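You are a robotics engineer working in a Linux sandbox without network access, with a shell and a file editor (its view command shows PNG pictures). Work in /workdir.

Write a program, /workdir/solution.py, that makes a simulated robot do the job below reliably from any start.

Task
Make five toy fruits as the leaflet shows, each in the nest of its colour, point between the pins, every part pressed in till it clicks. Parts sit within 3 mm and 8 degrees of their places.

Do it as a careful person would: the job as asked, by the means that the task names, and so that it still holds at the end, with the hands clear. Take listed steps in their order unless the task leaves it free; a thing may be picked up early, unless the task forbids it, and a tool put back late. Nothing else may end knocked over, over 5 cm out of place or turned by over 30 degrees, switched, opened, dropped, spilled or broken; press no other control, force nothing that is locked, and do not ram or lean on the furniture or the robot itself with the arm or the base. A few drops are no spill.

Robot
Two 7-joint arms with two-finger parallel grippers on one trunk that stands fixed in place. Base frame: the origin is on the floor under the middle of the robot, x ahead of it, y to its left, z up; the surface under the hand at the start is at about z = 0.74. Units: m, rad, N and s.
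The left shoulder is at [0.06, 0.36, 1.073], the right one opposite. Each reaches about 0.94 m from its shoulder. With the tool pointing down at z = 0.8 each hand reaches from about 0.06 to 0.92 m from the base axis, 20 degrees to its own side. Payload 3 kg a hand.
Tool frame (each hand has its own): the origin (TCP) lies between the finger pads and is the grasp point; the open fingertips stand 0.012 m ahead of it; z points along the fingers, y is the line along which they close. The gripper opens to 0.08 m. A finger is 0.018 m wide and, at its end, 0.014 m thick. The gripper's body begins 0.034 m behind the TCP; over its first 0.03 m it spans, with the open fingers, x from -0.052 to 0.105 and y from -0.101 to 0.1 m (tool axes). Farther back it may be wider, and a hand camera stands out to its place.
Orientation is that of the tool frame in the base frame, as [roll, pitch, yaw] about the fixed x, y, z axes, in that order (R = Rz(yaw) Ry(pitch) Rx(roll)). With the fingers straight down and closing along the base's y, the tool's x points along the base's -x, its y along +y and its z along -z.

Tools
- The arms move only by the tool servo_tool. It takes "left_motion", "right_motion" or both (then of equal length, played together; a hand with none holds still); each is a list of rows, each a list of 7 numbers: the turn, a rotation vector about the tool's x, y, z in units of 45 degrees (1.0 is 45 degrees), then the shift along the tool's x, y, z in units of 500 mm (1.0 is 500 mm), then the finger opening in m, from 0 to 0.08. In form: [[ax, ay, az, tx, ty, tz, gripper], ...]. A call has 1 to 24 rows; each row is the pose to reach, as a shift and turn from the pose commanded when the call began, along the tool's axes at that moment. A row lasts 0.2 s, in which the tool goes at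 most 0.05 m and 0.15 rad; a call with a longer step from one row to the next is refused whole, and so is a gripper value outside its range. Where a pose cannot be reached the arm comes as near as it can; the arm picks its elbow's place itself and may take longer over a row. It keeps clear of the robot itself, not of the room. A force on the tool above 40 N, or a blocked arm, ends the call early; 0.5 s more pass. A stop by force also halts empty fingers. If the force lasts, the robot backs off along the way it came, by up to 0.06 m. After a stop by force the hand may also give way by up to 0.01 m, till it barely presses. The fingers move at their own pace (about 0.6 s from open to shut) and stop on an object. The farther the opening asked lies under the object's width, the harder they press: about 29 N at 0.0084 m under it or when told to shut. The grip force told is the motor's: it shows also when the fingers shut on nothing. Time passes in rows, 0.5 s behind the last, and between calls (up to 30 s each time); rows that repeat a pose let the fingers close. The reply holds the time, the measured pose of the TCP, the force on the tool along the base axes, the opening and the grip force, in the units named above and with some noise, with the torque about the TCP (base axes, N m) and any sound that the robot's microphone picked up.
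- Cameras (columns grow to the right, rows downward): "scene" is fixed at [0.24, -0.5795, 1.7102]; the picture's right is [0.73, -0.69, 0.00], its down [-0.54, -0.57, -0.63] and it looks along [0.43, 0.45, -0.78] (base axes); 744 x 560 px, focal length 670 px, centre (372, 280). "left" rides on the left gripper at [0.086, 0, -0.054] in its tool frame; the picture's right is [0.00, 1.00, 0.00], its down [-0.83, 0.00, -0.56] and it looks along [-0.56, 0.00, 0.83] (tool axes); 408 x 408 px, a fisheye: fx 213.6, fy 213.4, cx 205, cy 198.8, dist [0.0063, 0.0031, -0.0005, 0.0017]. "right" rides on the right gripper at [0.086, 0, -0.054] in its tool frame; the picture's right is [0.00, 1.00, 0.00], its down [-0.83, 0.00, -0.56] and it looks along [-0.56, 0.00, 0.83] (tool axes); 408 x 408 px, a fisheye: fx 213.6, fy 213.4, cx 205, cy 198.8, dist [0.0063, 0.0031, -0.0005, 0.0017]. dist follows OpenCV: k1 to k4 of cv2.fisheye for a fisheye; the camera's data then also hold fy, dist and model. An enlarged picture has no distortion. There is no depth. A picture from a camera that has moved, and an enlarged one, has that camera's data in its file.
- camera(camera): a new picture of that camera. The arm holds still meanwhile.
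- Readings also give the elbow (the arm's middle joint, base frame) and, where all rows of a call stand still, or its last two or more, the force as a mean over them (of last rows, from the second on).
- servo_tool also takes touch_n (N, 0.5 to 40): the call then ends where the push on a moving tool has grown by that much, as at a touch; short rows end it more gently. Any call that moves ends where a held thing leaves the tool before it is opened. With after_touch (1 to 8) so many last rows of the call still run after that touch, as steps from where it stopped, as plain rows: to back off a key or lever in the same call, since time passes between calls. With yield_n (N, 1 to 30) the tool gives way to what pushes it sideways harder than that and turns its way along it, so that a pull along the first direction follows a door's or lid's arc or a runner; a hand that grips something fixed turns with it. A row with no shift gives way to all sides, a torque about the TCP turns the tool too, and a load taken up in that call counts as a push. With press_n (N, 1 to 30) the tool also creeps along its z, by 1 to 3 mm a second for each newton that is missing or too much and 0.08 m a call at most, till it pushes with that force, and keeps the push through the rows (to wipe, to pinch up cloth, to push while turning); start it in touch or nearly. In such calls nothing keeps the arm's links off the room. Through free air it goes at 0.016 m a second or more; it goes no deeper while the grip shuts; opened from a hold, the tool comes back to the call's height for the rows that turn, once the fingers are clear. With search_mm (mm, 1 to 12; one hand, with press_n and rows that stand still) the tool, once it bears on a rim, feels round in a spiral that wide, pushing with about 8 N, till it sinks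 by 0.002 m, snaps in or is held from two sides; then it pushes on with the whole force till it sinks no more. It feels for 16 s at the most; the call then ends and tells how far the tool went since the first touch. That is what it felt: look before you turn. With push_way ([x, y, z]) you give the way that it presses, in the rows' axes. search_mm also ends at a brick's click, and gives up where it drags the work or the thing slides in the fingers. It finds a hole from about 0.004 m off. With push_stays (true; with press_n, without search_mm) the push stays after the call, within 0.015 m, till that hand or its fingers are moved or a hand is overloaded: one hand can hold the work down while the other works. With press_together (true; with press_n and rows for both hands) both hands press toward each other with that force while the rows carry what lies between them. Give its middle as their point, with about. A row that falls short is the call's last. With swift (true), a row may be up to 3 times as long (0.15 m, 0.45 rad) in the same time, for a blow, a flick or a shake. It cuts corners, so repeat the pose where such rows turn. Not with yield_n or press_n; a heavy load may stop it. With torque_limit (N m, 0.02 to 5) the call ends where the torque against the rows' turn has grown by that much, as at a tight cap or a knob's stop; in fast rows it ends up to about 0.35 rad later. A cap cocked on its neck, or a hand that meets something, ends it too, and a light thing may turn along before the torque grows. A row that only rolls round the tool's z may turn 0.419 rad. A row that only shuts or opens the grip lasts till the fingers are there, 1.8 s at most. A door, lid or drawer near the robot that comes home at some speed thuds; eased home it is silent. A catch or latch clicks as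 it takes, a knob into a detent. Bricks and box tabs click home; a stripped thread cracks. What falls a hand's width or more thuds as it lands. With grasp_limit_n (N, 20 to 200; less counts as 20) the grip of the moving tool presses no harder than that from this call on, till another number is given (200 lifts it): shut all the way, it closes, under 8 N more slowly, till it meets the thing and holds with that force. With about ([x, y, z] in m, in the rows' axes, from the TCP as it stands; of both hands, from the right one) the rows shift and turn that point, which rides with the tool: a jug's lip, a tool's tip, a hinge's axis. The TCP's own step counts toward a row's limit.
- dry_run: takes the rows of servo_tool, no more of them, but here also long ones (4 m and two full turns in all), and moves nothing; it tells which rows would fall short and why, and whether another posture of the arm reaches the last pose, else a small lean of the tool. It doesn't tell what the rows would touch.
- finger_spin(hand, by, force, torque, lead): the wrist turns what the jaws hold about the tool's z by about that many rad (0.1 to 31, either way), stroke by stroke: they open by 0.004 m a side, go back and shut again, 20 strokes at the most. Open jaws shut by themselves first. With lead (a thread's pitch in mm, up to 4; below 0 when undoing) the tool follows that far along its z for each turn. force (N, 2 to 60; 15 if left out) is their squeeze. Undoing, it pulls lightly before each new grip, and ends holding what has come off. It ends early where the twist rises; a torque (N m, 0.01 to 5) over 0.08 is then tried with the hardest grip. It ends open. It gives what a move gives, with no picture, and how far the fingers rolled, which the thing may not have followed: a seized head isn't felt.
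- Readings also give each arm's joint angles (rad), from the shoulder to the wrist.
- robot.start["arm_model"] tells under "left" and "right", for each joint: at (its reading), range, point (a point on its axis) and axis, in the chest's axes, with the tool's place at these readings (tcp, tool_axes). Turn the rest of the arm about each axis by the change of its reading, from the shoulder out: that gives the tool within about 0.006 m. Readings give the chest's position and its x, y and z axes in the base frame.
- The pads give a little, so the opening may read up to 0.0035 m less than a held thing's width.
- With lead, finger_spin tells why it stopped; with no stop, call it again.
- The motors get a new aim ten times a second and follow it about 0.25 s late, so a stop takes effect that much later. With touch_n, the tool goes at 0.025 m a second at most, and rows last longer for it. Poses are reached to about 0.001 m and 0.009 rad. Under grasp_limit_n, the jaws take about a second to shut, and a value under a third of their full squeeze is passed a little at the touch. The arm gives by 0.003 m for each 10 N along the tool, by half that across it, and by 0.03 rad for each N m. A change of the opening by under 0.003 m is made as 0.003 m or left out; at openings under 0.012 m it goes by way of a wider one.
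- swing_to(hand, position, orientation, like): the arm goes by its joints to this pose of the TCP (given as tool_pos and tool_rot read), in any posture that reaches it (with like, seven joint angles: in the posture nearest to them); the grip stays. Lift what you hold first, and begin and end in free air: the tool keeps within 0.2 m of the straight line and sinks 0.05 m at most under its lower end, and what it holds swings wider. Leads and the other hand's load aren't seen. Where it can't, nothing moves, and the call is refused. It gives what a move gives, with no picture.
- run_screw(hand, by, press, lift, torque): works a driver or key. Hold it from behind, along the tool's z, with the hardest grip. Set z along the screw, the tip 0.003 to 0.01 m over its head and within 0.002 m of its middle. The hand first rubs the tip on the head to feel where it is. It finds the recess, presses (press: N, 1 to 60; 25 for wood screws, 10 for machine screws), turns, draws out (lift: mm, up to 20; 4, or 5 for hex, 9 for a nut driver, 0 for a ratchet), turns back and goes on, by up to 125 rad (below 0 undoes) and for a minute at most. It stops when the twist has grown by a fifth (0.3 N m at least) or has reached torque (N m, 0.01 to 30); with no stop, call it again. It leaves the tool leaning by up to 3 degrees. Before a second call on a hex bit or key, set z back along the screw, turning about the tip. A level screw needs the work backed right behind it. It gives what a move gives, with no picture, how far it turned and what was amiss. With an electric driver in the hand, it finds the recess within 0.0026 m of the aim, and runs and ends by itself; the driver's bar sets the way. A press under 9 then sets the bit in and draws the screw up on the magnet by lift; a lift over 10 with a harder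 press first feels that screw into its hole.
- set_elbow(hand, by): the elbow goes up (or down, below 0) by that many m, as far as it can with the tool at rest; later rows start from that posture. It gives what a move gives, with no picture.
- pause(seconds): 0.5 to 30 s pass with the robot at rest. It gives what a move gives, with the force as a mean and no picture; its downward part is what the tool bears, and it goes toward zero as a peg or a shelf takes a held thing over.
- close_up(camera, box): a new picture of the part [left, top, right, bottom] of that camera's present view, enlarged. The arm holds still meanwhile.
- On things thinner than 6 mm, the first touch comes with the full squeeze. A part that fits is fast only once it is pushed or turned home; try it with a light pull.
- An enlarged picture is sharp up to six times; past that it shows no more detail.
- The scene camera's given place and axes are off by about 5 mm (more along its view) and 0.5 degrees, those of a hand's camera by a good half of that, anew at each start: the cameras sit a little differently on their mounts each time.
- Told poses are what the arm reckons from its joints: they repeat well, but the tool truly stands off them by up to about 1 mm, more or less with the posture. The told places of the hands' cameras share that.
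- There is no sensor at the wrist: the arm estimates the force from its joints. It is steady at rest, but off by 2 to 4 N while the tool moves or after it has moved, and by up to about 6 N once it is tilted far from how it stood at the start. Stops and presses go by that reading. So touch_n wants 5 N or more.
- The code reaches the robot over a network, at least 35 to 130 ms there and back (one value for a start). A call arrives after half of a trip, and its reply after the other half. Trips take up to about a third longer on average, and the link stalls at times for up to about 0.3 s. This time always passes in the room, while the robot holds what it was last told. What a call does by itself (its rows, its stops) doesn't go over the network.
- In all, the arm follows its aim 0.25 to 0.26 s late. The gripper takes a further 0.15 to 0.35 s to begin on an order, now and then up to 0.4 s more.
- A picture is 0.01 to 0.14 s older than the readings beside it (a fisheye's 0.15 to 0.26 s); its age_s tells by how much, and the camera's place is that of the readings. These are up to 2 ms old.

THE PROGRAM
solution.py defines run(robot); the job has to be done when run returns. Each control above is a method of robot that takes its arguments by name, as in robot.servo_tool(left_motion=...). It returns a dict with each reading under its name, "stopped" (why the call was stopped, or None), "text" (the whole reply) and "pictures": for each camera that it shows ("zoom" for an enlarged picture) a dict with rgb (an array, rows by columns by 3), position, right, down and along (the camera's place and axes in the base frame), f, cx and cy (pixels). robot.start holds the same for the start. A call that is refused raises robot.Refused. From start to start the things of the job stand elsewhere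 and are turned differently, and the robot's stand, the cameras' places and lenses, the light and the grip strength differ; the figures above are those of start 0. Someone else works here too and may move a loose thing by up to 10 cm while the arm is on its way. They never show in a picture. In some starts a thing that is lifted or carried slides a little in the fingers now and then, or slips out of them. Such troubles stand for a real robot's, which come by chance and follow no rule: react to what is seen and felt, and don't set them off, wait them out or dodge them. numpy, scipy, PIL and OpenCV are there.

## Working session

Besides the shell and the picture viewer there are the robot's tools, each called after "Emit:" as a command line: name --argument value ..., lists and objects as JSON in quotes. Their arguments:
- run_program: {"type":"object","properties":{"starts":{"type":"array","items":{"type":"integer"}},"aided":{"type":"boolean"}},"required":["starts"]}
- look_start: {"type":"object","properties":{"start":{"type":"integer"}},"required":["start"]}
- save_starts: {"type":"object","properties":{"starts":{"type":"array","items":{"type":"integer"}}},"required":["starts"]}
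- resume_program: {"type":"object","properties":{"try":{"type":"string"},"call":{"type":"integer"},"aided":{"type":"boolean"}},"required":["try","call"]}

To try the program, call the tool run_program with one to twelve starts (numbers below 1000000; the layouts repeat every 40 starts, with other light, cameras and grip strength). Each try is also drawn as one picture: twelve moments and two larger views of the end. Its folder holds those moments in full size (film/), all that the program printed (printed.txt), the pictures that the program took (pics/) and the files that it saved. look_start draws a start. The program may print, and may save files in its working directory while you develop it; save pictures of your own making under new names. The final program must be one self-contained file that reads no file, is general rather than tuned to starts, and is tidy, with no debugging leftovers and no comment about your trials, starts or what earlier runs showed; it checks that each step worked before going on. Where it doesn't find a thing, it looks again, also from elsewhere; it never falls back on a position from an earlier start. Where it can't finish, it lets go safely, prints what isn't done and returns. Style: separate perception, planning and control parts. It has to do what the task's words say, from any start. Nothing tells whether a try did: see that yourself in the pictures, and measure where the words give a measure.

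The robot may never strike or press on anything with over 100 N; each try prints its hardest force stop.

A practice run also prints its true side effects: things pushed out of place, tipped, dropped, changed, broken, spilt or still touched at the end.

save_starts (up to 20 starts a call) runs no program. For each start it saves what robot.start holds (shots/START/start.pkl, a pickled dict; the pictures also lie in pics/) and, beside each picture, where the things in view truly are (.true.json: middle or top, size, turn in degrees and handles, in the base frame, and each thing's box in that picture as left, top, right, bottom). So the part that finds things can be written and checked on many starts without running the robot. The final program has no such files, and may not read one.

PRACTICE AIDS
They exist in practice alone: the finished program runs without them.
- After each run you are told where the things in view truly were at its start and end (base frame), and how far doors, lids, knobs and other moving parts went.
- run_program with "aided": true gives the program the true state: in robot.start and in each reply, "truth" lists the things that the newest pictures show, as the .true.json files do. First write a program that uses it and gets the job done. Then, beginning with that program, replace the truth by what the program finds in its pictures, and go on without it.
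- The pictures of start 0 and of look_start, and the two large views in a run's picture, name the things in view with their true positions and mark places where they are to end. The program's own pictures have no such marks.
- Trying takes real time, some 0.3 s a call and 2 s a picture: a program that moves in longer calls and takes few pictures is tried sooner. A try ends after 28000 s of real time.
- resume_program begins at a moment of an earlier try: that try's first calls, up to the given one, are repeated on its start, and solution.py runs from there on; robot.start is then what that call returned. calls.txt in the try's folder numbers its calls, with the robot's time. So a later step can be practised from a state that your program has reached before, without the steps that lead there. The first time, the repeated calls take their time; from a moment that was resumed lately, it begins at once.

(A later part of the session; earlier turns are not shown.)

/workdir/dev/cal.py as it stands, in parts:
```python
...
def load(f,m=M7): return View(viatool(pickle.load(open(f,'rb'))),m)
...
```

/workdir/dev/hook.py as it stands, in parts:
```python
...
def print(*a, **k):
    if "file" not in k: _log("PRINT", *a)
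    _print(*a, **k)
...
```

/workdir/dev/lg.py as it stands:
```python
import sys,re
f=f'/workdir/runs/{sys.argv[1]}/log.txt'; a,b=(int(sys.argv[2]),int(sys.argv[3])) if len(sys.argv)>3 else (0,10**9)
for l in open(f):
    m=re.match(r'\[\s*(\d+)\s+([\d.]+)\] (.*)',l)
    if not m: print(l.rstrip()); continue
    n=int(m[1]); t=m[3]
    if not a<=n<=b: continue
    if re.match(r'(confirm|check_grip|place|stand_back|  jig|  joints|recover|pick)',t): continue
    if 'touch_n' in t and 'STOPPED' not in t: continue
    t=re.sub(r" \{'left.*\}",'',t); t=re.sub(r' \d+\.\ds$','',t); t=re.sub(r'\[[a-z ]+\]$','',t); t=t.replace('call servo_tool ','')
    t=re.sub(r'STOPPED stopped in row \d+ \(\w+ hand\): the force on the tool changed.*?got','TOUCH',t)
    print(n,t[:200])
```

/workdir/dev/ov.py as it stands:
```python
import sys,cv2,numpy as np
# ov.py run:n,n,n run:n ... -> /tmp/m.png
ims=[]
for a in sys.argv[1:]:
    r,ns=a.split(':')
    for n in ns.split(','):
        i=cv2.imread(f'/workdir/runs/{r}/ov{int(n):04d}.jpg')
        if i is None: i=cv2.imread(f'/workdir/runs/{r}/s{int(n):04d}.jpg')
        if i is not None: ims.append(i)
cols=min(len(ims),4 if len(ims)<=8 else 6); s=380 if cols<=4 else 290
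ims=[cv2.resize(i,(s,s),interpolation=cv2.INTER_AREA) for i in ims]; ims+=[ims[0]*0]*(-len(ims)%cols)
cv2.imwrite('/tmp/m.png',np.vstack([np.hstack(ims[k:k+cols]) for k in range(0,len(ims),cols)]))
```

Emit:
run_program --starts '[80,83,86,89]'

```text
start 80: the program ran to its end; ended at 7683 s after 3948 calls; force stops 5, the hardest at 60 N; side effects: none; picture: runs/060_start80/film.png
truly, at the start (base frame, m): orange back shell middle [0.614, 0.143, 0.752], turned -50.0 degrees; dark leaf sprig middle [0.813, -0.034, 0.758], turned -76.0 degrees; orange face shell middle [0.836, -0.474, 0.768], turned -118.0 degrees; yellow back shell middle [0.747, 0.11, 0.752], turned -90.0 degrees; dark leaf sprig middle [0.823, -0.094, 0.758], turned -87.0 degrees; yellow face shell middle [0.895, -0.51, 0.768], turned -63.0 degrees; red back shell middle [0.633, 0.086, 0.752], turned -5.0 degrees; dark leaf sprig middle [0.834, -0.156, 0.758], turned -78.0 degrees; red face shell middle [0.774, -0.461, 0.768], turned -88.0 degrees; purple back shell middle [0.719, 0.169, 0.752], turned 85.0 degrees; dark leaf sprig middle [0.844, -0.218, 0.758], turned -72.0 degrees; purple face shell middle [0.775, -0.529, 0.768], turned -148.0 degrees; green back shell middle [0.68, 0.123, 0.752], turned -135.0 degrees; dark leaf sprig middle [0.854, -0.278, 0.758], turned -83.0 degrees; green face shell middle [0.839, -0.537, 0.768], turned -83.0 degrees; sprig rest middle [0.833, -0.156, 0.748], turned -80.0 degrees
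truly, at the end (base frame, m): orange back shell middle [0.728, -0.06, 0.762], turned -92.0 degrees; dark leaf sprig middle [0.705, -0.06, 0.771], turned -91.0 degrees; orange face shell middle [0.728, -0.06, 0.78], turned -91.0 degrees; yellow back shell middle [0.728, -0.122, 0.762], turned -89.0 degrees; dark leaf sprig middle [0.63, -0.164, 0.742], turned 149.0 degrees; yellow face shell middle [0.895, -0.51, 0.768], turned -63.0 degrees; red back shell middle [0.728, -0.184, 0.762], turned -92.0 degrees; dark leaf sprig middle [0.705, -0.308, 0.771], turned -90.0 degrees; red face shell middle [0.774, -0.461, 0.768], turned -88.0 degrees; purple back shell middle [0.728, -0.246, 0.762], turned -91.0 degrees; dark leaf sprig middle [0.79, -0.226, 0.742], turned -117.0 degrees; purple face shell middle [0.775, -0.529, 0.768], turned -148.0 degrees; green back shell middle [0.728, -0.308, 0.762], turned -91.0 degrees; dark leaf sprig middle [0.855, -0.278, 0.758], turned -84.0 degrees; green face shell middle [0.728, -0.308, 0.78], turned -90.0 degrees; small steel tray middle [0.629, 0.233, 0.747], turned 17.0 degrees
s shifted in the fingers
Trouble: the sprig has shifted in the fingers
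Trouble: the sprig has shifted in the fingers
Trouble: the sprig has shifted in the fingers
Trouble: the sprig has shifted in the fingers
Trouble: the sprig has shifted in the fingers
Trouble: the sprig has shifted in the fingers
Trouble: the sprig has shifted in the fingers
Trouble: the sprig has shifted in the fingers
Trouble: the sprig has shifted in the fingers
Trouble: the sprig has shifted in the fingers
Trouble: the sprig has shifted in the fingers
Trouble: the sprig has shifted in the fingers
Trouble: the sprig has shifted in the fingers
Trouble: the sprig has shifted in the fingers
Trouble: the sprig has shifted in the fingers
Trouble: the sprig has shifted in the fingers
Trouble: the sprig has shifted in the fingers
Trouble: the sprig has shifted in the fingers
Trouble: the sprig has shifted in the fingers
Trouble: the sprig has shifted in the fingers
Trouble: the sprig has shifted in the fingers
Trouble: the sprig has shifted in the fingers
Trouble: the sprig has shifted in the fingers
Trouble: the sprig has shifted in the fingers
Trouble: the sprig has shifted in the fingers
Trouble: the sprig has shifted in the fingers
Trouble: the sprig has shifted in the fingers
Trouble: the fingers missed the sprig
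Trouble: the fingers missed the sprig
Trouble: the sprig has shifted in the fingers
Trouble: the sprig has shifted in the fingers
Trouble: the sprig has shifted in the fingers
Trouble: the fingers missed the sprig
Trouble: the sprig sticks to the left hand
While recovering: the left arm stopped in row 2 (left hand): the force on the tool passed its limit at 50 N (the readings are from after the stop); the commanded pose is now the measured one
While recovering: the left arm stopped in row 2 (left hand): the force on the tool passed its limit at 49 N (the readings are from after the stop); the commanded pose is now the measured one
While recovering: the left arm stopped in row 2 (left hand): the force on the tool passed its limit at 60 N (the readings are from after the stop); the commanded pose is now the measured one
Trouble: the sprig has shifted in the fingers
While recovering: the right arm stopped in row 11 (right hand): the force on the tool passed its limit at 46 N (the readings are from after the stop); the commanded pose is now the measured one
Not done: yellow sprig, yellow face, red sprig, red face, purple sprig, purple face
calls 3948 time 7683.3 elbow -0.5099 378

start 83: the program ran to its end; ended at 1792 s after 1139 calls; force stops 0; side effects: none; picture: runs/060_start83/film.png
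truly, at the start (base frame, m): orange back shell middle [0.657, 0.14, 0.752], turned -70.0 degrees; dark leaf sprig middle [0.778, -0.061, 0.758], turned -87.0 degrees; orange face shell middle [0.831, -0.408, 0.768], turned -97.0 degrees; yellow back shell middle [0.771, 0.064, 0.752], turned -110.0 degrees; dark leaf sprig middle [0.777, -0.122, 0.758], turned -98.0 degrees; yellow face shell middle [0.899, -0.42, 0.768], turned -42.0 degrees; red back shell middle [0.656, 0.079, 0.752], turned -25.0 degrees; dark leaf sprig middle [0.775, -0.185, 0.758], turned -89.0 degrees; red face shell middle [0.768, -0.418, 0.768], turned -67.0 degrees; purple back shell middle [0.765, 0.128, 0.752], turned 65.0 degrees; dark leaf sprig middle [0.774, -0.248, 0.758], turned -83.0 degrees; purple face shell middle [0.794, -0.481, 0.768], turned -127.0 degrees; green back shell middle [0.712, 0.099, 0.752], turned -155.0 degrees; dark leaf sprig middle [0.772, -0.308, 0.758], turned -94.0 degrees; green face shell middle [0.857, -0.465, 0.768], turned -62.0 degrees; small steel tray middle [0.709, 0.102, 0.747], turned -5.0 degrees
truly, at the end (base frame, m): orange back shell middle [0.678, -0.06, 0.762], turned -88.0 degrees; dark leaf sprig middle [0.655, -0.06, 0.771], turned -90.0 degrees; orange face shell middle [0.678, -0.06, 0.78], turned -89.0 degrees; yellow back shell middle [0.678, -0.122, 0.762], turned -90.0 degrees; dark leaf sprig middle [0.655, -0.122, 0.771], turned -91.0 degrees; yellow face shell middle [0.678, -0.122, 0.78], turned -90.0 degrees; dark leaf sprig middle [0.655, -0.184, 0.771], turned -92.0 degrees; red face shell middle [0.678, -0.184, 0.78], turned -90.0 degrees; purple back shell middle [0.678, -0.246, 0.762], turned -89.0 degrees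; dark leaf sprig middle [0.655, -0.246, 0.771], turned -92.0 degrees; purple face shell middle [0.678, -0.246, 0.78], turned -89.0 degrees; green back shell middle [0.678, -0.308, 0.762], turned -90.0 degrees; dark leaf sprig middle [0.655, -0.308, 0.771], turned -91.0 degrees; green face shell middle [0.678, -0.308, 0.78], turned -91.0 degrees; blender jug middle [0.615, 0.7, 0.776], turned -90.0 degrees
Trouble: the purple back shell slipped out of the fingers
Trouble: the green back shell slipped out of the fingers
Trouble: the fingers missed the green back shell
Trouble: the sprig slipped out of the fingers
Trouble: the sprig slipped out of the fingers
Trouble: the yellow face shell slipped out of the fingers
Trouble: the purple face shell slipped out of the fingers
Trouble: the green face shell slipped out of the fingers
All five fruits are made.
calls 1139 time 1791.4 elbow -0.4948 1103

start 86: the program ran to its end; ended at 2989 s after 1810 calls; force stops 0; side effects: none; picture: runs/060_start86/film.png
truly, at the start (base frame, m): orange back shell middle [0.555, 0.185, 0.752], turned -36.0 degrees; dark leaf sprig middle [0.729, -0.034, 0.758], turned -84.0 degrees; orange face shell middle [0.698, -0.387, 0.768], turned -123.0 degrees; yellow back shell middle [0.692, 0.186, 0.752], turned -76.0 degrees; dark leaf sprig middle [0.731, -0.094, 0.758], turned -95.0 degrees; yellow face shell middle [0.755, -0.427, 0.768], turned -68.0 degrees; red back shell middle [0.588, 0.134, 0.752], turned 9.0 degrees; dark leaf sprig middle [0.734, -0.158, 0.758], turned -86.0 degrees; red face shell middle [0.637, -0.369, 0.768], turned -93.0 degrees; purple back shell middle [0.65, 0.236, 0.752], turned 99.0 degrees; dark leaf sprig middle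 [0.736, -0.22, 0.758], turned -80.0 degrees; purple face shell middle [0.633, -0.437, 0.768], turned -153.0 degrees; green back shell middle [0.623, 0.182, 0.752], turned -121.0 degrees; dark leaf sprig middle [0.738, -0.281, 0.758], turned -91.0 degrees; green face shell middle [0.697, -0.45, 0.768], turned -88.0 degrees; small steel tray middle [0.619, 0.183, 0.747], turned 29.0 degrees
truly, at the end (base frame, m): orange back shell middle [0.628, -0.01, 0.762], turned -90.0 degrees; dark leaf sprig middle [0.605, -0.01, 0.771], turned -90.0 degrees; orange face shell middle [0.659, -0.317, 0.748], turned -116.0 degrees; yellow back shell middle [0.628, -0.072, 0.762], turned -90.0 degrees; dark leaf sprig middle [0.605, -0.072, 0.771], turned -90.0 degrees; yellow face shell middle [0.628, -0.072, 0.78], turned -91.0 degrees; red back shell middle [0.628, -0.134, 0.762], turned -90.0 degrees; dark leaf sprig middle [0.605, -0.134, 0.771], turned -90.0 degrees; red face shell middle [0.628, -0.134, 0.78], turned -90.0 degrees; purple back shell middle [0.628, -0.196, 0.762], turned -88.0 degrees; dark leaf sprig middle [0.605, -0.197, 0.771], turned -89.0 degrees; purple face shell middle [0.628, -0.196, 0.78], turned -90.0 degrees; green back shell middle [0.628, -0.258, 0.762], turned -88.0 degrees; dark leaf sprig middle [0.605, -0.259, 0.771], turned -89.0 degrees; green face shell middle [0.628, -0.258, 0.78], turned -86.0 degrees; peg board middle [0.682, -0.411, 0.756], turned -102.0 degrees
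range face shell
Trouble: the fingers met something beside the orange face shell
Trouble: the fingers met something beside the orange face shell
Trouble: the fingers met something beside the orange face shell
Trouble: the fingers met something beside the orange face shell
Trouble: the fingers met something beside the orange face shell
Trouble: the fingers met something beside the orange face shell
Trouble: the fingers met something beside the orange face shell
Trouble: the fingers met something beside the orange face shell
Trouble: the fingers met something beside the orange face shell
Trouble: the fingers met something beside the orange face shell
Trouble: the yellow back shell slipped out of the fingers
Trouble: the red back shell slipped out of the fingers
Trouble: the purple back shell slipped out of the fingers
Trouble: swing_to was refused: it found no way there; nothing moved
Trouble: the fingers met something beside the purple back shell
Trouble: the sprig slipped out of the fingers
Trouble: the yellow face shell slipped out of the fingers
Trouble: the yellow face shell has shifted in the fingers
Trouble: the red face shell slipped out of the fingers
Trouble: the fingers missed the red face shell
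Trouble: the fingers met something beside the purple face shell
Trouble: the purple face shell has shifted in the fingers
While recovering: the purple face shell slipped out of the fingers
Trouble: the fingers met something beside the orange face shell
Trouble: the fingers met something beside the orange face shell
Trouble: the fingers met something beside the orange face shell
Trouble: the fingers met something beside the orange face shell
Trouble: the fingers met something beside the orange face shell
Trouble: the fingers met something beside the orange face shell
Trouble: the fingers met something beside the orange face shell
Trouble: the fingers met something beside the orange face shell
Trouble: the fingers met something beside the orange face shell
Trouble: the fingers met something beside the orange face shell
Trouble: the fingers met something beside the orange face shell
Trouble: the fingers met something beside the orange face shell
Trouble: the fingers met something beside the orange face shell
Trouble: the fingers met something beside the orange face shell
Trouble: the fingers met something beside the orange face shell
Trouble: the fingers met something beside the orange face shell
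Not done: orange face
calls 1810 time 2989.2 elbow -0.6591 516

start 89: the program ran to its end; ended at 5593 s after 2620 calls; force stops 0; side effects: none; picture: runs/060_start89/film.png
truly, at the start (base frame, m): orange back shell middle [0.587, 0.171, 0.752], turned -32.0 degrees; dark leaf sprig middle [0.864, -0.053, 0.758], turned -86.0 degrees; orange face shell middle [0.706, -0.389, 0.768], turned -106.0 degrees; yellow back shell middle [0.724, 0.182, 0.752], turned -72.0 degrees; dark leaf sprig middle [0.864, -0.113, 0.758], turned -97.0 degrees; yellow face shell middle [0.771, -0.412, 0.768], turned -51.0 degrees; red back shell middle [0.624, 0.123, 0.752], turned 13.0 degrees; dark leaf sprig middle [0.864, -0.176, 0.758], turned -88.0 degrees; red face shell middle [0.642, -0.39, 0.768], turned -76.0 degrees; purple back shell middle [0.679, 0.228, 0.752], turned 103.0 degrees; dark leaf sprig middle [0.864, -0.239, 0.758], turned -82.0 degrees; purple face shell middle [0.658, -0.456, 0.768], turned -136.0 degrees; green back shell middle [0.656, 0.173, 0.752], turned -117.0 degrees; dark leaf sprig middle [0.864, -0.3, 0.758], turned -93.0 degrees; green face shell middle [0.723, -0.45, 0.768], turned -71.0 degrees; small steel tray middle [0.651, 0.173, 0.747], turned 33.0 degrees
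truly, at the end (base frame, m): orange back shell middle [0.728, -0.01, 0.762], turned -88.0 degrees; dark leaf sprig middle [0.827, -0.061, 0.744], turned -76.0 degrees; orange face shell middle [0.706, -0.389, 0.768], turned -106.0 degrees; yellow back shell middle [0.728, -0.072, 0.762], turned -89.0 degrees; dark leaf sprig middle [0.856, -0.106, 0.757], turned -144.0 degrees; yellow face shell middle [0.771, -0.412, 0.768], turned -51.0 degrees; red back shell middle [0.728, -0.134, 0.762], turned -92.0 degrees; dark leaf sprig middle [0.866, -0.178, 0.758], turned -87.0 degrees; red face shell middle [0.642, -0.39, 0.768], turned -76.0 degrees; purple back shell middle [0.728, -0.196, 0.762], turned -90.0 degrees; dark leaf sprig middle [0.705, -0.196, 0.771], turned -90.0 degrees; purple face shell middle [0.728, -0.196, 0.78], turned -92.0 degrees; green back shell middle [0.728, -0.258, 0.762], turned -89.0 degrees; dark leaf sprig middle [0.735, -0.234, 0.754], turned 166.0 degrees; green face shell middle [0.723, -0.45, 0.768], turned -71.0 degrees; peg board middle [0.703, -0.418, 0.756], turned -86.0 degrees
 sprig
Trouble: neither hand can take the sprig
Trouble: neither hand can take the sprig
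Trouble: neither hand can take the sprig
Trouble: neither hand can take the sprig
Trouble: neither hand can take the sprig
Trouble: neither hand can take the sprig
Trouble: neither hand can take the sprig
Trouble: neither hand can take the sprig
Trouble: neither hand can take the sprig
Trouble: the sprig slipped out of the fingers
Trouble: neither hand can take the sprig
Trouble: neither hand can take the sprig
Trouble: neither hand can take the sprig
Trouble: neither hand can take the sprig
Trouble: neither hand can take the sprig
Trouble: neither hand can take the sprig
Trouble: neither hand can take the sprig
Trouble: neither hand can take the sprig
Trouble: neither hand can take the sprig
Trouble: neither hand can take the sprig
Trouble: neither hand can take the sprig
Trouble: neither hand can take the sprig
Trouble: neither hand can take the sprig
Trouble: neither hand can take the sprig
Trouble: neither hand can take the sprig
Trouble: neither hand can take the sprig
Trouble: neither hand can take the sprig
Trouble: neither hand can take the sprig
Trouble: neither hand can take the sprig
Trouble: neither hand can take the sprig
Trouble: neither hand can take the sprig
Trouble: neither hand can take the sprig
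Trouble: neither hand can take the sprig
Trouble: neither hand can take the sprig
Trouble: neither hand can take the sprig
Trouble: neither hand can take the sprig
Trouble: neither hand can take the sprig
Trouble: neither hand can take the sprig
Trouble: neither hand can take the sprig
Trouble: neither hand can take the sprig
Trouble: neither hand can take the sprig
Trouble: neither hand can take the sprig
Trouble: neither hand can take the sprig
Trouble: neither hand can take the sprig
Trouble: neither hand can take the sprig
Trouble: neither hand can take the sprig
Trouble: neither hand can take the sprig
Trouble: neither hand can take the sprig
Trouble: neither hand can take the sprig
Trouble: neither hand can take the sprig
Trouble: neither hand can take the sprig
Trouble: neither hand can take the sprig
Trouble: neither hand can take the sprig
Trouble: neither hand can take the sprig
Trouble: neither hand can take the sprig
Trouble: neither hand can take the sprig
Trouble: neither hand can take the sprig
Not done: orange sprig, orange face, yellow sprig, yellow face, red sprig, red face, green sprig, green face
calls 2620 time 5593.1 elbow -0.4991 1650
```

```bash
cd /workdir; python3 dev/lg.py 060_start86 180 420 | cut -c1-170
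```

```text
180    {'press_n': 16}  ['heard: snap'] [-7.5, 5.0, 16.8] [0.6252, -0.0107, 0.7831] 0.0185
182 advance sprig orange
182 PLAN sprig at (731.5,-33.5,756.9) h5.8 l6.0: right LEAF_HOLD az0 p10  -> seat cost 35
188   find1 sprig leaf q0.98 (729.6,-33.7,758.5) h5.9 l5.9 
189   find1 sprig leaf q0.98 (731.8,-94.2,758.6) h-4.9 l6.0 
196   grip d[-10.    0.6   2.1] r[ -0.1 169.8  -0.2] 0.0383
198    call pause {'seconds': 0.5}  [] [-0.7, 0.1, 1.0] [0.6573, -0.0172, 0.8295] 0.0505
198 DROP sprig (657.3,-17.2,829.5) h-178.3 l171.3
199 PRINT Trouble: the sprig slipped out of the fingers
200    call pause {'seconds': 1.5}  [] [-0.5, -0.2, 1.1] [0.6567, -0.0165, 0.8294] 0.0
200 advance sprig orange
201 survey 
201 glimpse   
210   find1 face red q0.94 (633.7,-369.6,758.9) h-2.9 l1.3 
211   find1 back red q0.93 (588.1,125.2,764.7) h-67.7 l4.1 
212   find1 face orange q0.95 (694.5,-385.2,760.9) h-32.5 l1.0 
213   find1 back yellow q0.61 (683.0,168.2,771.3) h-105.9 l3.1 
214   find1 face yellow q0.93 (750.5,-428.2,760.8) h22.2 l0.7 
215   find1 face green q0.89 (692.8,-450.3,760.3) h2.2 l1.1 
216   find1 face green q0.00 (621.8,177.2,760.0) h0.0 l0.0 
217   find1 sprig leaf q0.97 (736.9,-220.8,758.4) h9.8 l6.2 
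218   find1 sprig leaf q0.95 (734.6,-158.2,758.1) h3.9 l5.9 
219   find1 sprig leaf q0.96 (738.7,-281.3,758.9) h-1.1 l5.9 
220   find1 sprig leaf q0.78 (715.8,-52.3,760.6) h19.9 l25.0 
221   find1 face purple q0.97 (632.2,-435.6,757.5) h-62.9 l0.4 
222   find1 face purple q0.00 (650.4,228.9,760.0) h0.0 l0.0 
222 glimpse   
232   find1 back yellow q0.89 (689.1,185.6,761.5) h14.5 l0.2 
233   find1 back green q0.88 (621.2,183.8,761.3) h-30.5 l0.5 
234   find1 sprig leaf q0.86 (720.8,-48.2,755.8) h20.1 l26.8 
235   find1 sprig leaf q0.91 (734.6,-94.8,758.1) h-1.4 l6.4 
236   find1 back purple q0.81 (653.4,236.5,761.0) h-170.6 l0.1 
236 inspect sprig 
245   find3 sprig leaf q0.84 (718.9,-47.8,756.8) h20.2 l27.1 
245 PLAN sprig at (718.9,-47.8,756.8) h20.2 l27.1: right EXTRA az-36.5 p15 F -> table cost 137
252   find1 sprig leaf q0.76 (718.5,-47.1,755.8) h20.6 l26.9 
253   find1 sprig leaf q0.86 (732.7,-94.1,758.0) h-1.7 l6.0 
260   grip d[14.6  7.4  8.5] r[165.2 -54.3 -21.6] 0.0086
260 set_down right 
266   find1 sprig leaf q0.77 (479.3,-33.3,740.6) h1.1 l4.7 
266 advance sprig orange
266 PLAN sprig at (479.3,-33.3,740.6) h1.1 l4.7: right ROOT_HOLD az0 p-10  -> seat cost 41
270   find1 sprig leaf q1.00 (481.0,-34.9,742.2) h0.2 l5.2 
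275    {'touch_n': 7} TOUCH [] [0.7, -0.4, 0.2] [0.4788, -0.0349, 0.7542] 0.0422
277   grip d[ 1.  -0.  12.2] r[   0.  -169.9   -0. ] 0.0363
279   seat orange q0.97 (624.6,-9.8,770.2) h0.2 l0.0 -> (624.9,-9.8,770.1) h-0.0 l0.0 
280   find1 sprig leaf q0.72 (616.0,-9.9,815.5) h0.0 l0.1 
280   find1 sprig leaf q0.85 (616.1,-10.1,815.4) h-0.1 l1.1 
280   slide d[-0.3 -0.   0.6] r[ 1.2  0.1 -0.2] 0.0363
291   find1 sprig leaf q0.90 (605.0,-9.9,771.8) h0.5 l0.8 
291 advance sprig orange
291 press_home sprig orange
293   find1 sprig leaf q0.95 (604.5,-9.9,772.2) h0.4 l0.2 
298    {'press_n': 16}  ['heard: snap'] [-6.3, -3.7, 17.0] [0.6089, -0.0097, 0.786] 0.0
300 advance face orange
300 PLAN orange face shell at (694.2,-385.2,761.0) h-32.8 l1.2: right TIP_HOLD az0 p0  -> seat cost 1
304   find1 face orange q0.94 (695.1,-384.5,760.1) h-32.7 l1.4 
305   find1 face red q0.89 (633.5,-368.6,759.8) h-3.8 l3.1 
306   find1 face yellow q0.96 (751.3,-427.9,759.6) h22.4 l0.6 
307   find1 face green q0.97 (693.2,-450.0,759.5) h1.7 l1.0 
314   grip d[ 0.5  0.4 11.4] r[   0.3 -179.8    0.1] 0.033
316    call pause {'seconds': 0.5}  [] [-0.6, -0.8, 0.4] [0.6557, -0.1754, 0.8301] 0.0449
316 DROP orange face shell (655.7,-175.4,830.1) h165.8 l179.2
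317 PRINT Trouble: the orange face shell slipped out of the fingers
318    call pause {'seconds': 1.5}  [] [-0.6, -0.8, 0.5] [0.6557, -0.1755, 0.8301] 0.0
318 advance face orange
318 survey 
318 glimpse   
327   find1 face red q0.92 (634.0,-369.8,758.6) h-2.7 l1.0 
328   find1 back red q0.87 (588.0,125.6,764.1) h-68.5 l3.8 
329   find1 face orange q0.88 (684.3,-316.9,737.3) h-26.5 l1.9 
330   find1 back yellow q0.67 (682.5,167.4,771.7) h-104.6 l3.3 
331   find1 face yellow q0.95 (750.4,-428.2,761.1) h22.3 l0.7 
332   find1 face green q0.90 (692.5,-450.1,760.9) h1.7 l1.1 
333   find1 face green q0.00 (621.6,176.4,760.0) h0.0 l0.0 
334   find1 sprig leaf q0.95 (734.8,-157.6,757.8) h3.9 l6.1 
335   find1 sprig leaf q0.93 (737.1,-220.4,758.1) h9.9 l6.1 
336   find1 sprig leaf q0.95 (738.8,-280.9,758.8) h-1.1 l5.9 
337   find1 sprig leaf q0.88 (732.9,-94.8,758.2) h-2.1 l6.2 
338   find1 face purple q0.96 (632.3,-435.8,757.4) h-63.0 l0.1 
339   find1 face purple q0.00 (650.1,228.1,760.0) h0.0 l0.0 
339 glimpse   
341    swing [-0.667, -0.49, 0.438, 2.724, 0.264, 0.881, -0.443] [0.0159, -0.2809, 1.3869]
341    call swing_to {'hand': 'right', 'position': [0.4196, -0.449, 0.9988], 'orientation': [-3.141, 0.002000000000000224, -3.141], 'like': [0, 0, 0, 2, 0, 1, 0]}  [] [-0
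349   find1 face orange q0.82 (684.7,-318.7,737.5) h-27.3 l3.3 
350   find1 back yellow q0.90 (688.6,185.7,761.0) h14.5 l0.4 
351   find1 back green q0.88 (620.8,183.9,760.7) h-30.2 l0.7 
352   find1 back purple q0.81 (653.0,236.6,760.7) h-170.5 l0.1 
352 inspect orange face shell 
361   find3 face orange q0.81 (682.9,-315.9,739.8) h-26.4 l0.5 
361 PLAN orange face shell at (682.9,-315.9,739.8) h-26.4 l0.5: right TIP_HOLD az-22 p0  -> seat cost 28
365   find1 face orange q0.86 (682.8,-316.0,739.4) h-27.1 l0.9 
366   find1 sprig leaf q0.94 (739.6,-280.2,757.6) h-1.2 l5.6 
367   find1 face red q0.89 (633.2,-370.3,758.3) h-2.7 l2.2 
372    {'touch_n': 7} TOUCH [] [-1.1, 0.1, 2.6] [0.682, -0.3161, 0.7616] 0.038
372 PRINT Trouble: the fingers met something beside the orange face shell
373    call pause {'seconds': 1.5}  [] [-1.2, -0.1, 2.3] [0.682, -0.3164, 0.7616] 0.038
374 advance face orange
374 PLAN orange face shell at (682.8,-316.0,739.4) h-27.1 l0.9: right TIP_HOLD az22 p0  -> seat cost 70
377   find1 face orange q0.85 (683.2,-316.2,739.2) h-25.5 l1.2 
378   find1 sprig leaf q0.94 (739.5,-280.4,757.9) h-0.8 l6.0 
381    {'touch_n': 7} TOUCH [] [-0.2, -1.0, 2.0] [0.6834, -0.3162, 0.7617] 0.038
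381 PRINT Trouble: the fingers met something beside the orange face shell
382    call pause {'seconds': 1.5}  [] [-0.2, -0.9, 2.2] [0.6835, -0.3162, 0.7617] 0.038
383 advance face orange
383 PLAN orange face shell at (683.2,-316.2,739.2) h-25.5 l1.2: right TIP_HOLD az-22 p-10  -> seat cost 63
383 push orange face shell
389 inspect orange face shell 
398   find3 face orange q0.63 (654.0,-314.1,740.0) h-26.6 l2.1 
398 advance face orange
398 PLAN orange face shell at (654.0,-314.1,740.0) h-26.6 l2.1: right TIP_HOLD az-42 p0  -> table cost 76
402   find1 face orange q0.80 (654.2,-314.6,739.5) h-26.0 l1.5 
403   find1 face red q0.91 (633.2,-369.7,759.2) h-2.8 l1.1 
408    {'touch_n': 7} TOUCH [] [-0.3, -0.8, 1.9] [0.6543, -0.3141, 0.7617] 0.038
408 PRINT Trouble: the fingers met something beside the orange face shell
409    call pause {'seconds': 1.5}  [] [-0.8, -1.1, 1.8] [0.6542, -0.3144, 0.7617] 0.038
410 advance face orange
410 PLAN orange face shell at (654.2,-314.6,739.5) h-26.0 l1.5: right EXTRA az-66 p0  -> table cost 78
413   find1 face orange q0.78 (654.2,-314.3,739.8) h-26.4 l3.0 
414   find1 face red q0.93 (633.4,-370.8,758.3) h-1.8 l1.5 
417    {'touch_n': 7} TOUCH [] [-0.8, -1.4, 1.2] [0.6563, -0.32, 0.7555] 0.0419
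417 PRINT Trouble: the fingers met something beside the orange face shell
418    call pause {'seconds': 1.5}  [] [-0.6, -1.3, 0.9] [0.6563, -0.32, 0.7555] 0.0419
419 advance face orange
419 PLAN orange face shell at (654.2,-314.3,739.8) h-26.4 l3.0: right DEEP_HOLD az-42 p0 F -> table cost 77
419 push orange face shell
```

```bash
cd /workdir && python3 dev/ov.py 060_start86:361,365,398,402; ls runs/060_start86/film
```

```text
00_0s.png
01_81s.png
02_138s.png
03_282s.png
04_548s.png
05_765s.png
06_1054s.png
07_1298s.png
08_1774s.png
09_2429s.png
10_2691s.png
11_2989s.png
```

View /tmp/m.png

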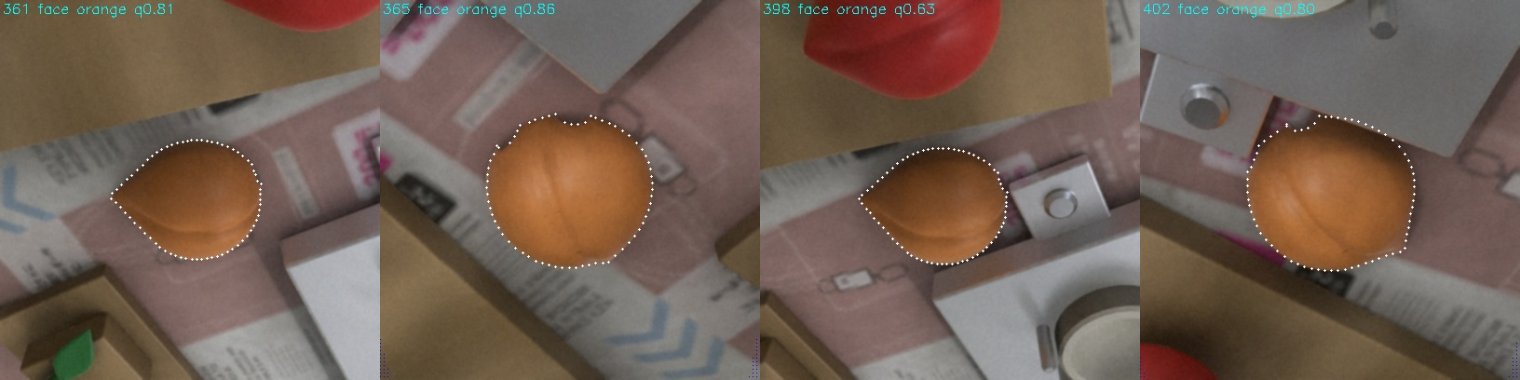

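```bash
cd /workdir && ls shots/6 shots/6/pics; python3 - <<'EOF'
import json,glob,sys
sys.path.insert(0,'/workdir')
import numpy as np
np.set_printoptions(precision=1,suppress=True,linewidth=200)
for n in range(20):
    things={}
    sprigs=[]
    for f in glob.glob(f'/workdir/shots/{n}/**/*.true.json',recursive=True):
        d=json.load(open(f)); d=d['things'] if isinstance(d,dict) else d
        for t in d:
            if 'sprig' in t['name'] and 'rest' not in t['name']: things[(t['name'],round(t['centre'][1],2))]=t
            else: things[t['name']]=t
    if n==6:
        for k,t in things.items(): print(k,{a:b for a,b in t.items() if a not in('name','box')})
    for holder,key in (('peg board','face shell'),('small steel tray','back shell'),('sprig rest','leaf sprig')):
        if holder not in things: continue
        b=things[holder]; y=np.radians(b['yaw']); R=np.array([[np.cos(y),np.sin(y)],[-np.sin(y),np.cos(y)]])
        pts=[]
        for k,t in things.items():
            if key in t['name']:
                h=np.radians(t['yaw']+90); o=np.array(t['centre'][:2])-(0.0036 if 'shell' in key else 0)*np.array([np.cos(h),np.sin(h)])
                pts.append(R@(o-b['centre'][:2])*1e3)
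        if holder=='peg board' or n<3: print(n,holder,np.array(b['size'])*1e3,b['yaw'],np.array(pts).ravel())
EOF
```

```text
shots/6:
pics
start.pkl

shots/6/pics:
000_left.json
000_left.png
000_left.true.json
000_right.json
000_right.png
000_right.true.json
000_scene.json
000_scene.png
000_scene.true.json
0 small steel tray [210. 150.  14.] 15.0 [-58.5  31.9  61.2 -31.9 -52.9 -29.9  56.3  30.1   1.5   0.2]
1 sprig rest [300.  44.  16.] -84.0 [-123.7   -0.1  -62.4   -0.5    0.     0.    63.3   -0.6  123.6   -0.9]
2 sprig rest [300.  44.  16.] -84.0 [-123.7   -0.1  -63.4   -0.4    0.     0.    62.4    0.5  122.7    0.2]
orange back shell {'centre': [0.555, 0.185, 0.752], 'size': [0.034, 0.04, 0.017], 'yaw': -36.0, 'tilt': 0, 'foot_top_z': [0.744, 0.761]}
('dark leaf sprig', -0.03) {'centre': [0.729, -0.034, 0.758], 'size': [0.04, 0.028, 0.006], 'yaw': -84.0, 'tilt': 6, 'foot_top_z': [0.754, 0.763]}
orange face shell {'centre': [0.698, -0.387, 0.768], 'size': [0.034, 0.04, 0.017], 'yaw': -123.0, 'tilt': 0, 'foot_top_z': [0.76, 0.776]}
yellow back shell {'centre': [0.692, 0.186, 0.752], 'size': [0.034, 0.04, 0.017], 'yaw': -76.0, 'tilt': 0, 'foot_top_z': [0.744, 0.761]}
('dark leaf sprig', -0.09) {'centre': [0.731, -0.094, 0.758], 'size': [0.04, 0.028, 0.006], 'yaw': -95.0, 'tilt': 6, 'foot_top_z': [0.754, 0.763]}
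yellow face shell {'centre': [0.755, -0.427, 0.768], 'size': [0.034, 0.04, 0.017], 'yaw': -68.0, 'tilt': 0, 'foot_top_z': [0.76, 0.776]}
red back shell {'centre': [0.588, 0.134, 0.752], 'size': [0.034, 0.04, 0.017], 'yaw': 9.0, 'tilt': 0, 'foot_top_z': [0.744, 0.761]}
('dark leaf sprig', -0.16) {'centre': [0.734, -0.158, 0.758], 'size': [0.04, 0.028, 0.006], 'yaw': -86.0, 'tilt': 6, 'foot_top_z': [0.754, 0.763]}
red face shell {'centre': [0.637, -0.369, 0.768], 'size': [0.034, 0.04, 0.017], 'yaw': -93.0, 'tilt': 0, 'foot_top_z': [0.76, 0.776]}
purple back shell {'centre': [0.65, 0.236, 0.752], 'size': [0.034, 0.04, 0.017], 'yaw': 99.0, 'tilt': 0, 'foot_top_z': [0.744, 0.761]}
('dark leaf sprig', -0.22) {'centre': [0.736, -0.22, 0.758], 'size': [0.04, 0.028, 0.006], 'yaw': -80.0, 'tilt': 6, 'foot_top_z': [0.754, 0.763]}
purple face shell {'centre': [0.633, -0.437, 0.768], 'size': [0.034, 0.04, 0.017], 'yaw': -153.0, 'tilt': 0, 'foot_top_z': [0.76, 0.776]}
green back shell {'centre': [0.623, 0.182, 0.752], 'size': [0.034, 0.04, 0.017], 'yaw': -121.0, 'tilt': 0, 'foot_top_z': [0.744, 0.761]}
('dark leaf sprig', -0.28) {'centre': [0.738, -0.281, 0.758], 'size': [0.04, 0.028, 0.006], 'yaw': -91.0, 'tilt': 6, 'foot_top_z': [0.754, 0.763]}
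green face shell {'centre': [0.697, -0.45, 0.768], 'size': [0.034, 0.04, 0.017], 'yaw': -88.0, 'tilt': 0, 'foot_top_z': [0.76, 0.776]}
sprig rest {'centre': [0.734, -0.157, 0.748], 'size': [0.3, 0.044, 0.016], 'yaw': -88.0, 'tilt': 0, 'foot_top_z': [0.74, 0.756]}
10 peg board [130. 200.  32.] -101.0 [-29.8   2.3   0.9  66.1 -31.9 -61.8  30.9 -49.8  34.2  14.2]
12 peg board [130. 200.  32.] -69.0 [-30.1   2.3   0.7  66.1 -31.4 -61.9  31.5 -49.7  34.3  13.7]
```

```bash
cd /workdir && grep -n "DROP\|PRINT" runs/060_start80/log.txt | cut -c1-110 | awk '{c[$0]++} NR<40' | cut -d: -f2- ; grep -c "shifted" runs/060_start80/log.txt
```

```text
[ 112  130.2] DROP sprig (803.5,-36.6,795.2) h-166.8 l169.1
[ 113  132.2] PRINT Trouble: the sprig slipped out of the fingers
[ 219  293.6] DROP orange face shell (723.6,-59.7,813.0) h178.9 l179.8
[ 220  295.4] PRINT Trouble: the orange face shell slipped out of the fingers
[ 272  371.5] PRINT Trouble: the fingers missed the orange face shell
[ 287  401.2] PRINT Trouble: the orange face shell has shifted in the fingers
[ 355  526.4] DROP yellow back shell (721.9,50.6,830.0) h-179.9 l164.9
[ 356  528.0] PRINT Trouble: the yellow back shell slipped out of the fingers
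[ 525  793.2] DROP red back shell (656.1,-50.5,830.3) h-137.6 l179.8
[ 526  795.0] PRINT Trouble: the red back shell slipped out of the fingers
[ 671 1050.5] DROP purple back shell (709.7,-79.5,830.6) h-90.3 l154.8
[ 672 1052.2] PRINT Trouble: the purple back shell slipped out of the fingers
[ 811 1277.3] DROP sprig (719.4,-122.2,826.9) h179.7 l175.3
[ 812 1279.2] PRINT Trouble: the sprig slipped out of the fingers
[ 875 1369.0] PRINT Trouble: the fingers missed the sprig
[ 927 1482.4] PRINT Trouble: the sprig has shifted in the fingers
[ 951 1534.3] PRINT Trouble: the sprig has shifted in the fingers
[ 975 1586.3] PRINT Trouble: the sprig has shifted in the fingers
[ 999 1638.2] PRINT Trouble: the sprig has shifted in the fingers
[1023 1690.0] PRINT Trouble: the sprig has shifted in the fingers
[1047 1741.9] PRINT Trouble: the sprig has shifted in the fingers
[1071 1794.1] PRINT Trouble: the sprig has shifted in the fingers
[1095 1842.4] PRINT Trouble: the sprig has shifted in the fingers
[1119 1890.2] PRINT Trouble: the sprig has shifted in the fingers
[1143 1938.2] PRINT Trouble: the sprig has shifted in the fingers
[1167 1986.1] PRINT Trouble: the sprig has shifted in the fingers
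[1191 2034.0] PRINT Trouble: the sprig has shifted in the fingers
[1215 2082.3] PRINT Trouble: the sprig has shifted in the fingers
[1247 2144.4] DROP sprig (724.3,-183.9,828.1) h179.8 l179.7
[1248 2146.0] PRINT Trouble: the sprig slipped out of the fingers
[1258 2167.1] PRINT Trouble: the sprig has shifted in the fingers
[1282 2216.1] PRINT Trouble: the sprig has shifted in the fingers
[1306 2265.4] PRINT Trouble: the sprig has shifted in the fingers
[1330 2314.3] PRINT Trouble: the sprig has shifted in the fingers
[1354 2363.5] PRINT Trouble: the sprig has shifted in the fingers
[1378 2412.6] PRINT Trouble: the sprig has shifted in the fingers
[1402 2461.7] PRINT Trouble: the sprig has shifted in the fingers
[1426 2510.7] PRINT Trouble: the sprig has shifted in the fingers
[1450 2560.6] PRINT Trouble: the sprig has shifted in the fingers
115
```

```bash
cd /workdir && python3 dev/lg.py 060_start80 855 976 | cut -c1-150;  python3 dev/ov.py 060_start80:927,951
```

```text
856   find1 face yellow q0.97 (894.7,-514.0,758.3) h26.0 l0.4 
857   find1 sprig leaf q0.56 (783.5,-107.3,743.0) h179.9 l12.0 
857 inspect sprig 
863   find3 sprig leaf q0.77 (784.7,-107.4,741.6) h-179.8 l173.4 
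863 PLAN sprig at (784.7,-107.4,741.6) h-179.8 l173.4: right ROOT_HOLD az0 p175 F -> other hand cost 187
867   find1 sprig leaf q0.80 (785.0,-107.6,742.6) h179.7 l173.3 
868   find1 sprig leaf q0.87 (834.1,-156.5,757.5) h11.5 l5.4 
874    {} STOPPED stopped in row 2 (right hand): the force on the tool passed its limit at 60 N (the readings are from after the stop); the commanded 
875 PRINT Trouble: the fingers missed the sprig
876    call pause {'seconds': 1.5}  [] [1.1, -0.3, 0.5] [0.7877, -0.108, 0.7577] 0.046
877 advance sprig yellow
877 PLAN sprig at (785.0,-107.6,742.6) h179.7 l173.3: right ROOT_HOLD az0 p175  -> other hand cost 203
882   find1 sprig leaf q0.91 (787.0,-106.9,742.4) h-171.6 l173.5 
883   find1 sprig leaf q0.96 (834.5,-156.3,757.6) h11.3 l6.0 
890   grip d[-0.6  0.4 10. ] r[-0.1  4.9 -0.1] 0.036
890 hand_over right
894    swing [-0.124, 0.133, 0.113, 2.506, 1.621, 1.515, -0.981] [0.183, -0.3659, 1.375]
894    call swing_to {'hand': 'right', 'position': [0.5, -0.1620054, 1.0], 'orientation': [1.579793333404234, -0.08823916606352622, 3.0559299529672255
896    swing [-0.15, 0.175, 0.131, 2.454, 1.541, 1.559, 0.602] [0.195, 0.3699, 1.37]
896    call swing_to {'hand': 'left', 'position': [0.5, 0.1619946, 1.0], 'orientation': [1.5707963267949006, -1.4835298641951802, -3.774758283725532e-
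898   find1 sprig leaf q0.86 (538.2,-0.9,889.6) h179.9 l89.9 
898   find1 sprig leaf q0.82 (538.6,-0.6,889.5) h179.6 l90.7 
898   slide d[ 1.6 -0.3 -0.9] r[ 0. -0. -0.] 0.036
901    {} STOPPED stopped in row 2 (right hand): the held thing left the tool; the commanded pose is now the measured one [] [-3.7, 1.1, -4.6] [0.5386
907    swing [0.155, -0.103, 0.265, 2.384, 0.035, 0.859, 0.393] [0.1031, -0.3311, 1.3962]
907    call swing_to {'hand': 'right', 'position': [0.5, -0.1620054, 1.0], 'orientation': [3.141592653589793, 2.220446049250313e-16, 3.141592653589793
908 set_down left
911    swing [0.089, -0.108, 0.332, 2.384, 0.051, 0.862, 0.386] [0.1009, 0.3291, 1.396]
911    call swing_to {'hand': 'left', 'position': [0.5, 0.1619946, 1.0], 'orientation': [3.141592653589793, 2.220446049250313e-16, 3.141592653589793],
914    {'touch_n': 6} TOUCH [] [-1.1, 1.8, -1.5] [0.5423, -0.0336, 0.7525] 0.0166
918   find1 sprig leaf q0.00 (540.2,-33.8,743.3) h-0.1 l0.0 
918 advance sprig yellow
919 hand_over left
923    swing [-0.276, 0.176, 0.257, 2.454, 1.529, 1.539, -1.138] [0.1948, 0.3759, 1.3699]
923    call swing_to {'hand': 'left', 'position': [0.5, 0.1619946, 1.0], 'orientation': [-1.5708641229548284, 0.08130075382432467, 3.1389912237299273]
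925    swing [-0.052, 0.175, 0.031, 2.452, 1.548, 1.58, 0.426] [0.196, -0.3651, 1.3699]
925    call swing_to {'hand': 'right', 'position': [0.5, -0.1620054, 1.0], 'orientation': [1.5707963267949003, -1.4835298641951802, 3.1415926535897896
927   find1 sprig leaf q0.00 (539.1,-0.7,890.1) h-0.1 l90.0 
927   find1 sprig leaf q0.07 (537.8,-1.1,896.0) h115.6 l75.8 
927 PRINT Trouble: the sprig has shifted in the fingers
928    call pause {'seconds': 1.5}  [] [-0.9, -1.7, 2.0] [0.5396, -0.0832, 0.8997] 0.052
932    swing [0.047, -0.11, 0.374, 2.386, 0.049, 0.859, 0.387] [0.1001, -0.328, 1.396]
932    call swing_to {'hand': 'right', 'position': [0.5, -0.1620054, 1.0], 'orientation': [3.141592653589793, 2.220446049250313e-16, 3.141592653589793
933 set_down left
936    swing [0.056, -0.11, 0.365, 2.386, 0.051, 0.855, 0.386] [0.1001, 0.3281, 1.3958]
936    call swing_to {'hand': 'left', 'position': [0.5, 0.1619946, 1.0], 'orientation': [3.141592653589793, 2.220446049250313e-16, 3.141592653589793],
939    {'touch_n': 6} TOUCH [] [-2.2, 1.3, -0.3] [0.5422, -0.034, 0.7524] 0.0166
943   find1 sprig leaf q0.00 (540.2,-33.8,743.3) h-0.1 l0.0 
943 advance sprig yellow
944 hand_over left
947    swing [-0.241, 0.18, 0.223, 2.452, 1.532, 1.55, -1.141] [0.1959, 0.375, 1.3699]
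947    call swing_to {'hand': 'left', 'position': [0.5, 0.1619946, 1.0], 'orientation': [-1.5708641229548284, 0.08130075382432467, 3.1389912237299273]
949    swing [-0.03, 0.173, 0.007, 2.454, 1.553, 1.583, 0.428] [0.196, -0.3628, 1.3701]
949    call swing_to {'hand': 'right', 'position': [0.5, -0.1620054, 1.0], 'orientation': [1.5707963267949003, -1.4835298641951802, 3.1415926535897896
951   find1 sprig leaf q0.00 (539.4,0.9,889.2) h3.0 l89.8 
951   find1 sprig leaf q0.00 (539.4,0.9,889.2) h3.0 l89.8 
951 PRINT Trouble: the sprig has shifted in the fingers
952    call pause {'seconds': 1.5}  [] [-1.5, 0.1, 1.9] [0.5389, -0.0834, 0.8989] 0.052
956    swing [0.065, -0.108, 0.354, 2.384, 0.052, 0.86, 0.382] [0.1009, -0.329, 1.395]
956    call swing_to {'hand': 'right', 'position': [0.5, -0.1620054, 1.0], 'orientation': [3.141592653589793, 2.220446049250313e-16, 3.141592653589793
957 set_down left
960    swing [0.079, -0.108, 0.344, 2.386, 0.051, 0.859, 0.387] [0.1011, 0.3291, 1.3959]
960    call swing_to {'hand': 'left', 'position': [0.5, 0.1619946, 1.0], 'orientation': [3.141592653589793, 2.220446049250313e-16, 3.141592653589793],
963    {'touch_n': 6} TOUCH [] [-2.5, 1.0, -1.1] [0.542, -0.0337, 0.7523] 0.0165
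967   find1 sprig leaf q0.00 (540.2,-33.8,743.3) h-0.1 l0.0 
967 advance sprig yellow
968 hand_over left
971    swing [-0.26, 0.182, 0.239, 2.449, 1.525, 1.552, -1.133] [0.196, 0.376, 1.369]
971    call swing_to {'hand': 'left', 'position': [0.5, 0.1619946, 1.0], 'orientation': [-1.5708641229548284, 0.08130075382432467, 3.1389912237299273]
973    swing [-0.017, 0.176, -0.007, 2.45, 1.552, 1.588, 0.424] [0.1969, -0.363, 1.3699]
973    call swing_to {'hand': 'right', 'position': [0.5, -0.1620054, 1.0], 'orientation': [1.5707963267949003, -1.4835298641951802, 3.1415926535897896
975   find1 sprig leaf q0.00 (540.5,0.0,888.8) h2.0 l89.8 
975   find1 sprig leaf q0.00 (540.5,0.0,888.8) h2.0 l89.8 
975 PRINT Trouble: the sprig has shifted in the fingers
976    call pause {'seconds': 1.5}  [] [-1.9, -2.3, 1.0] [0.5388, -0.0828, 0.8997] 0.052
```

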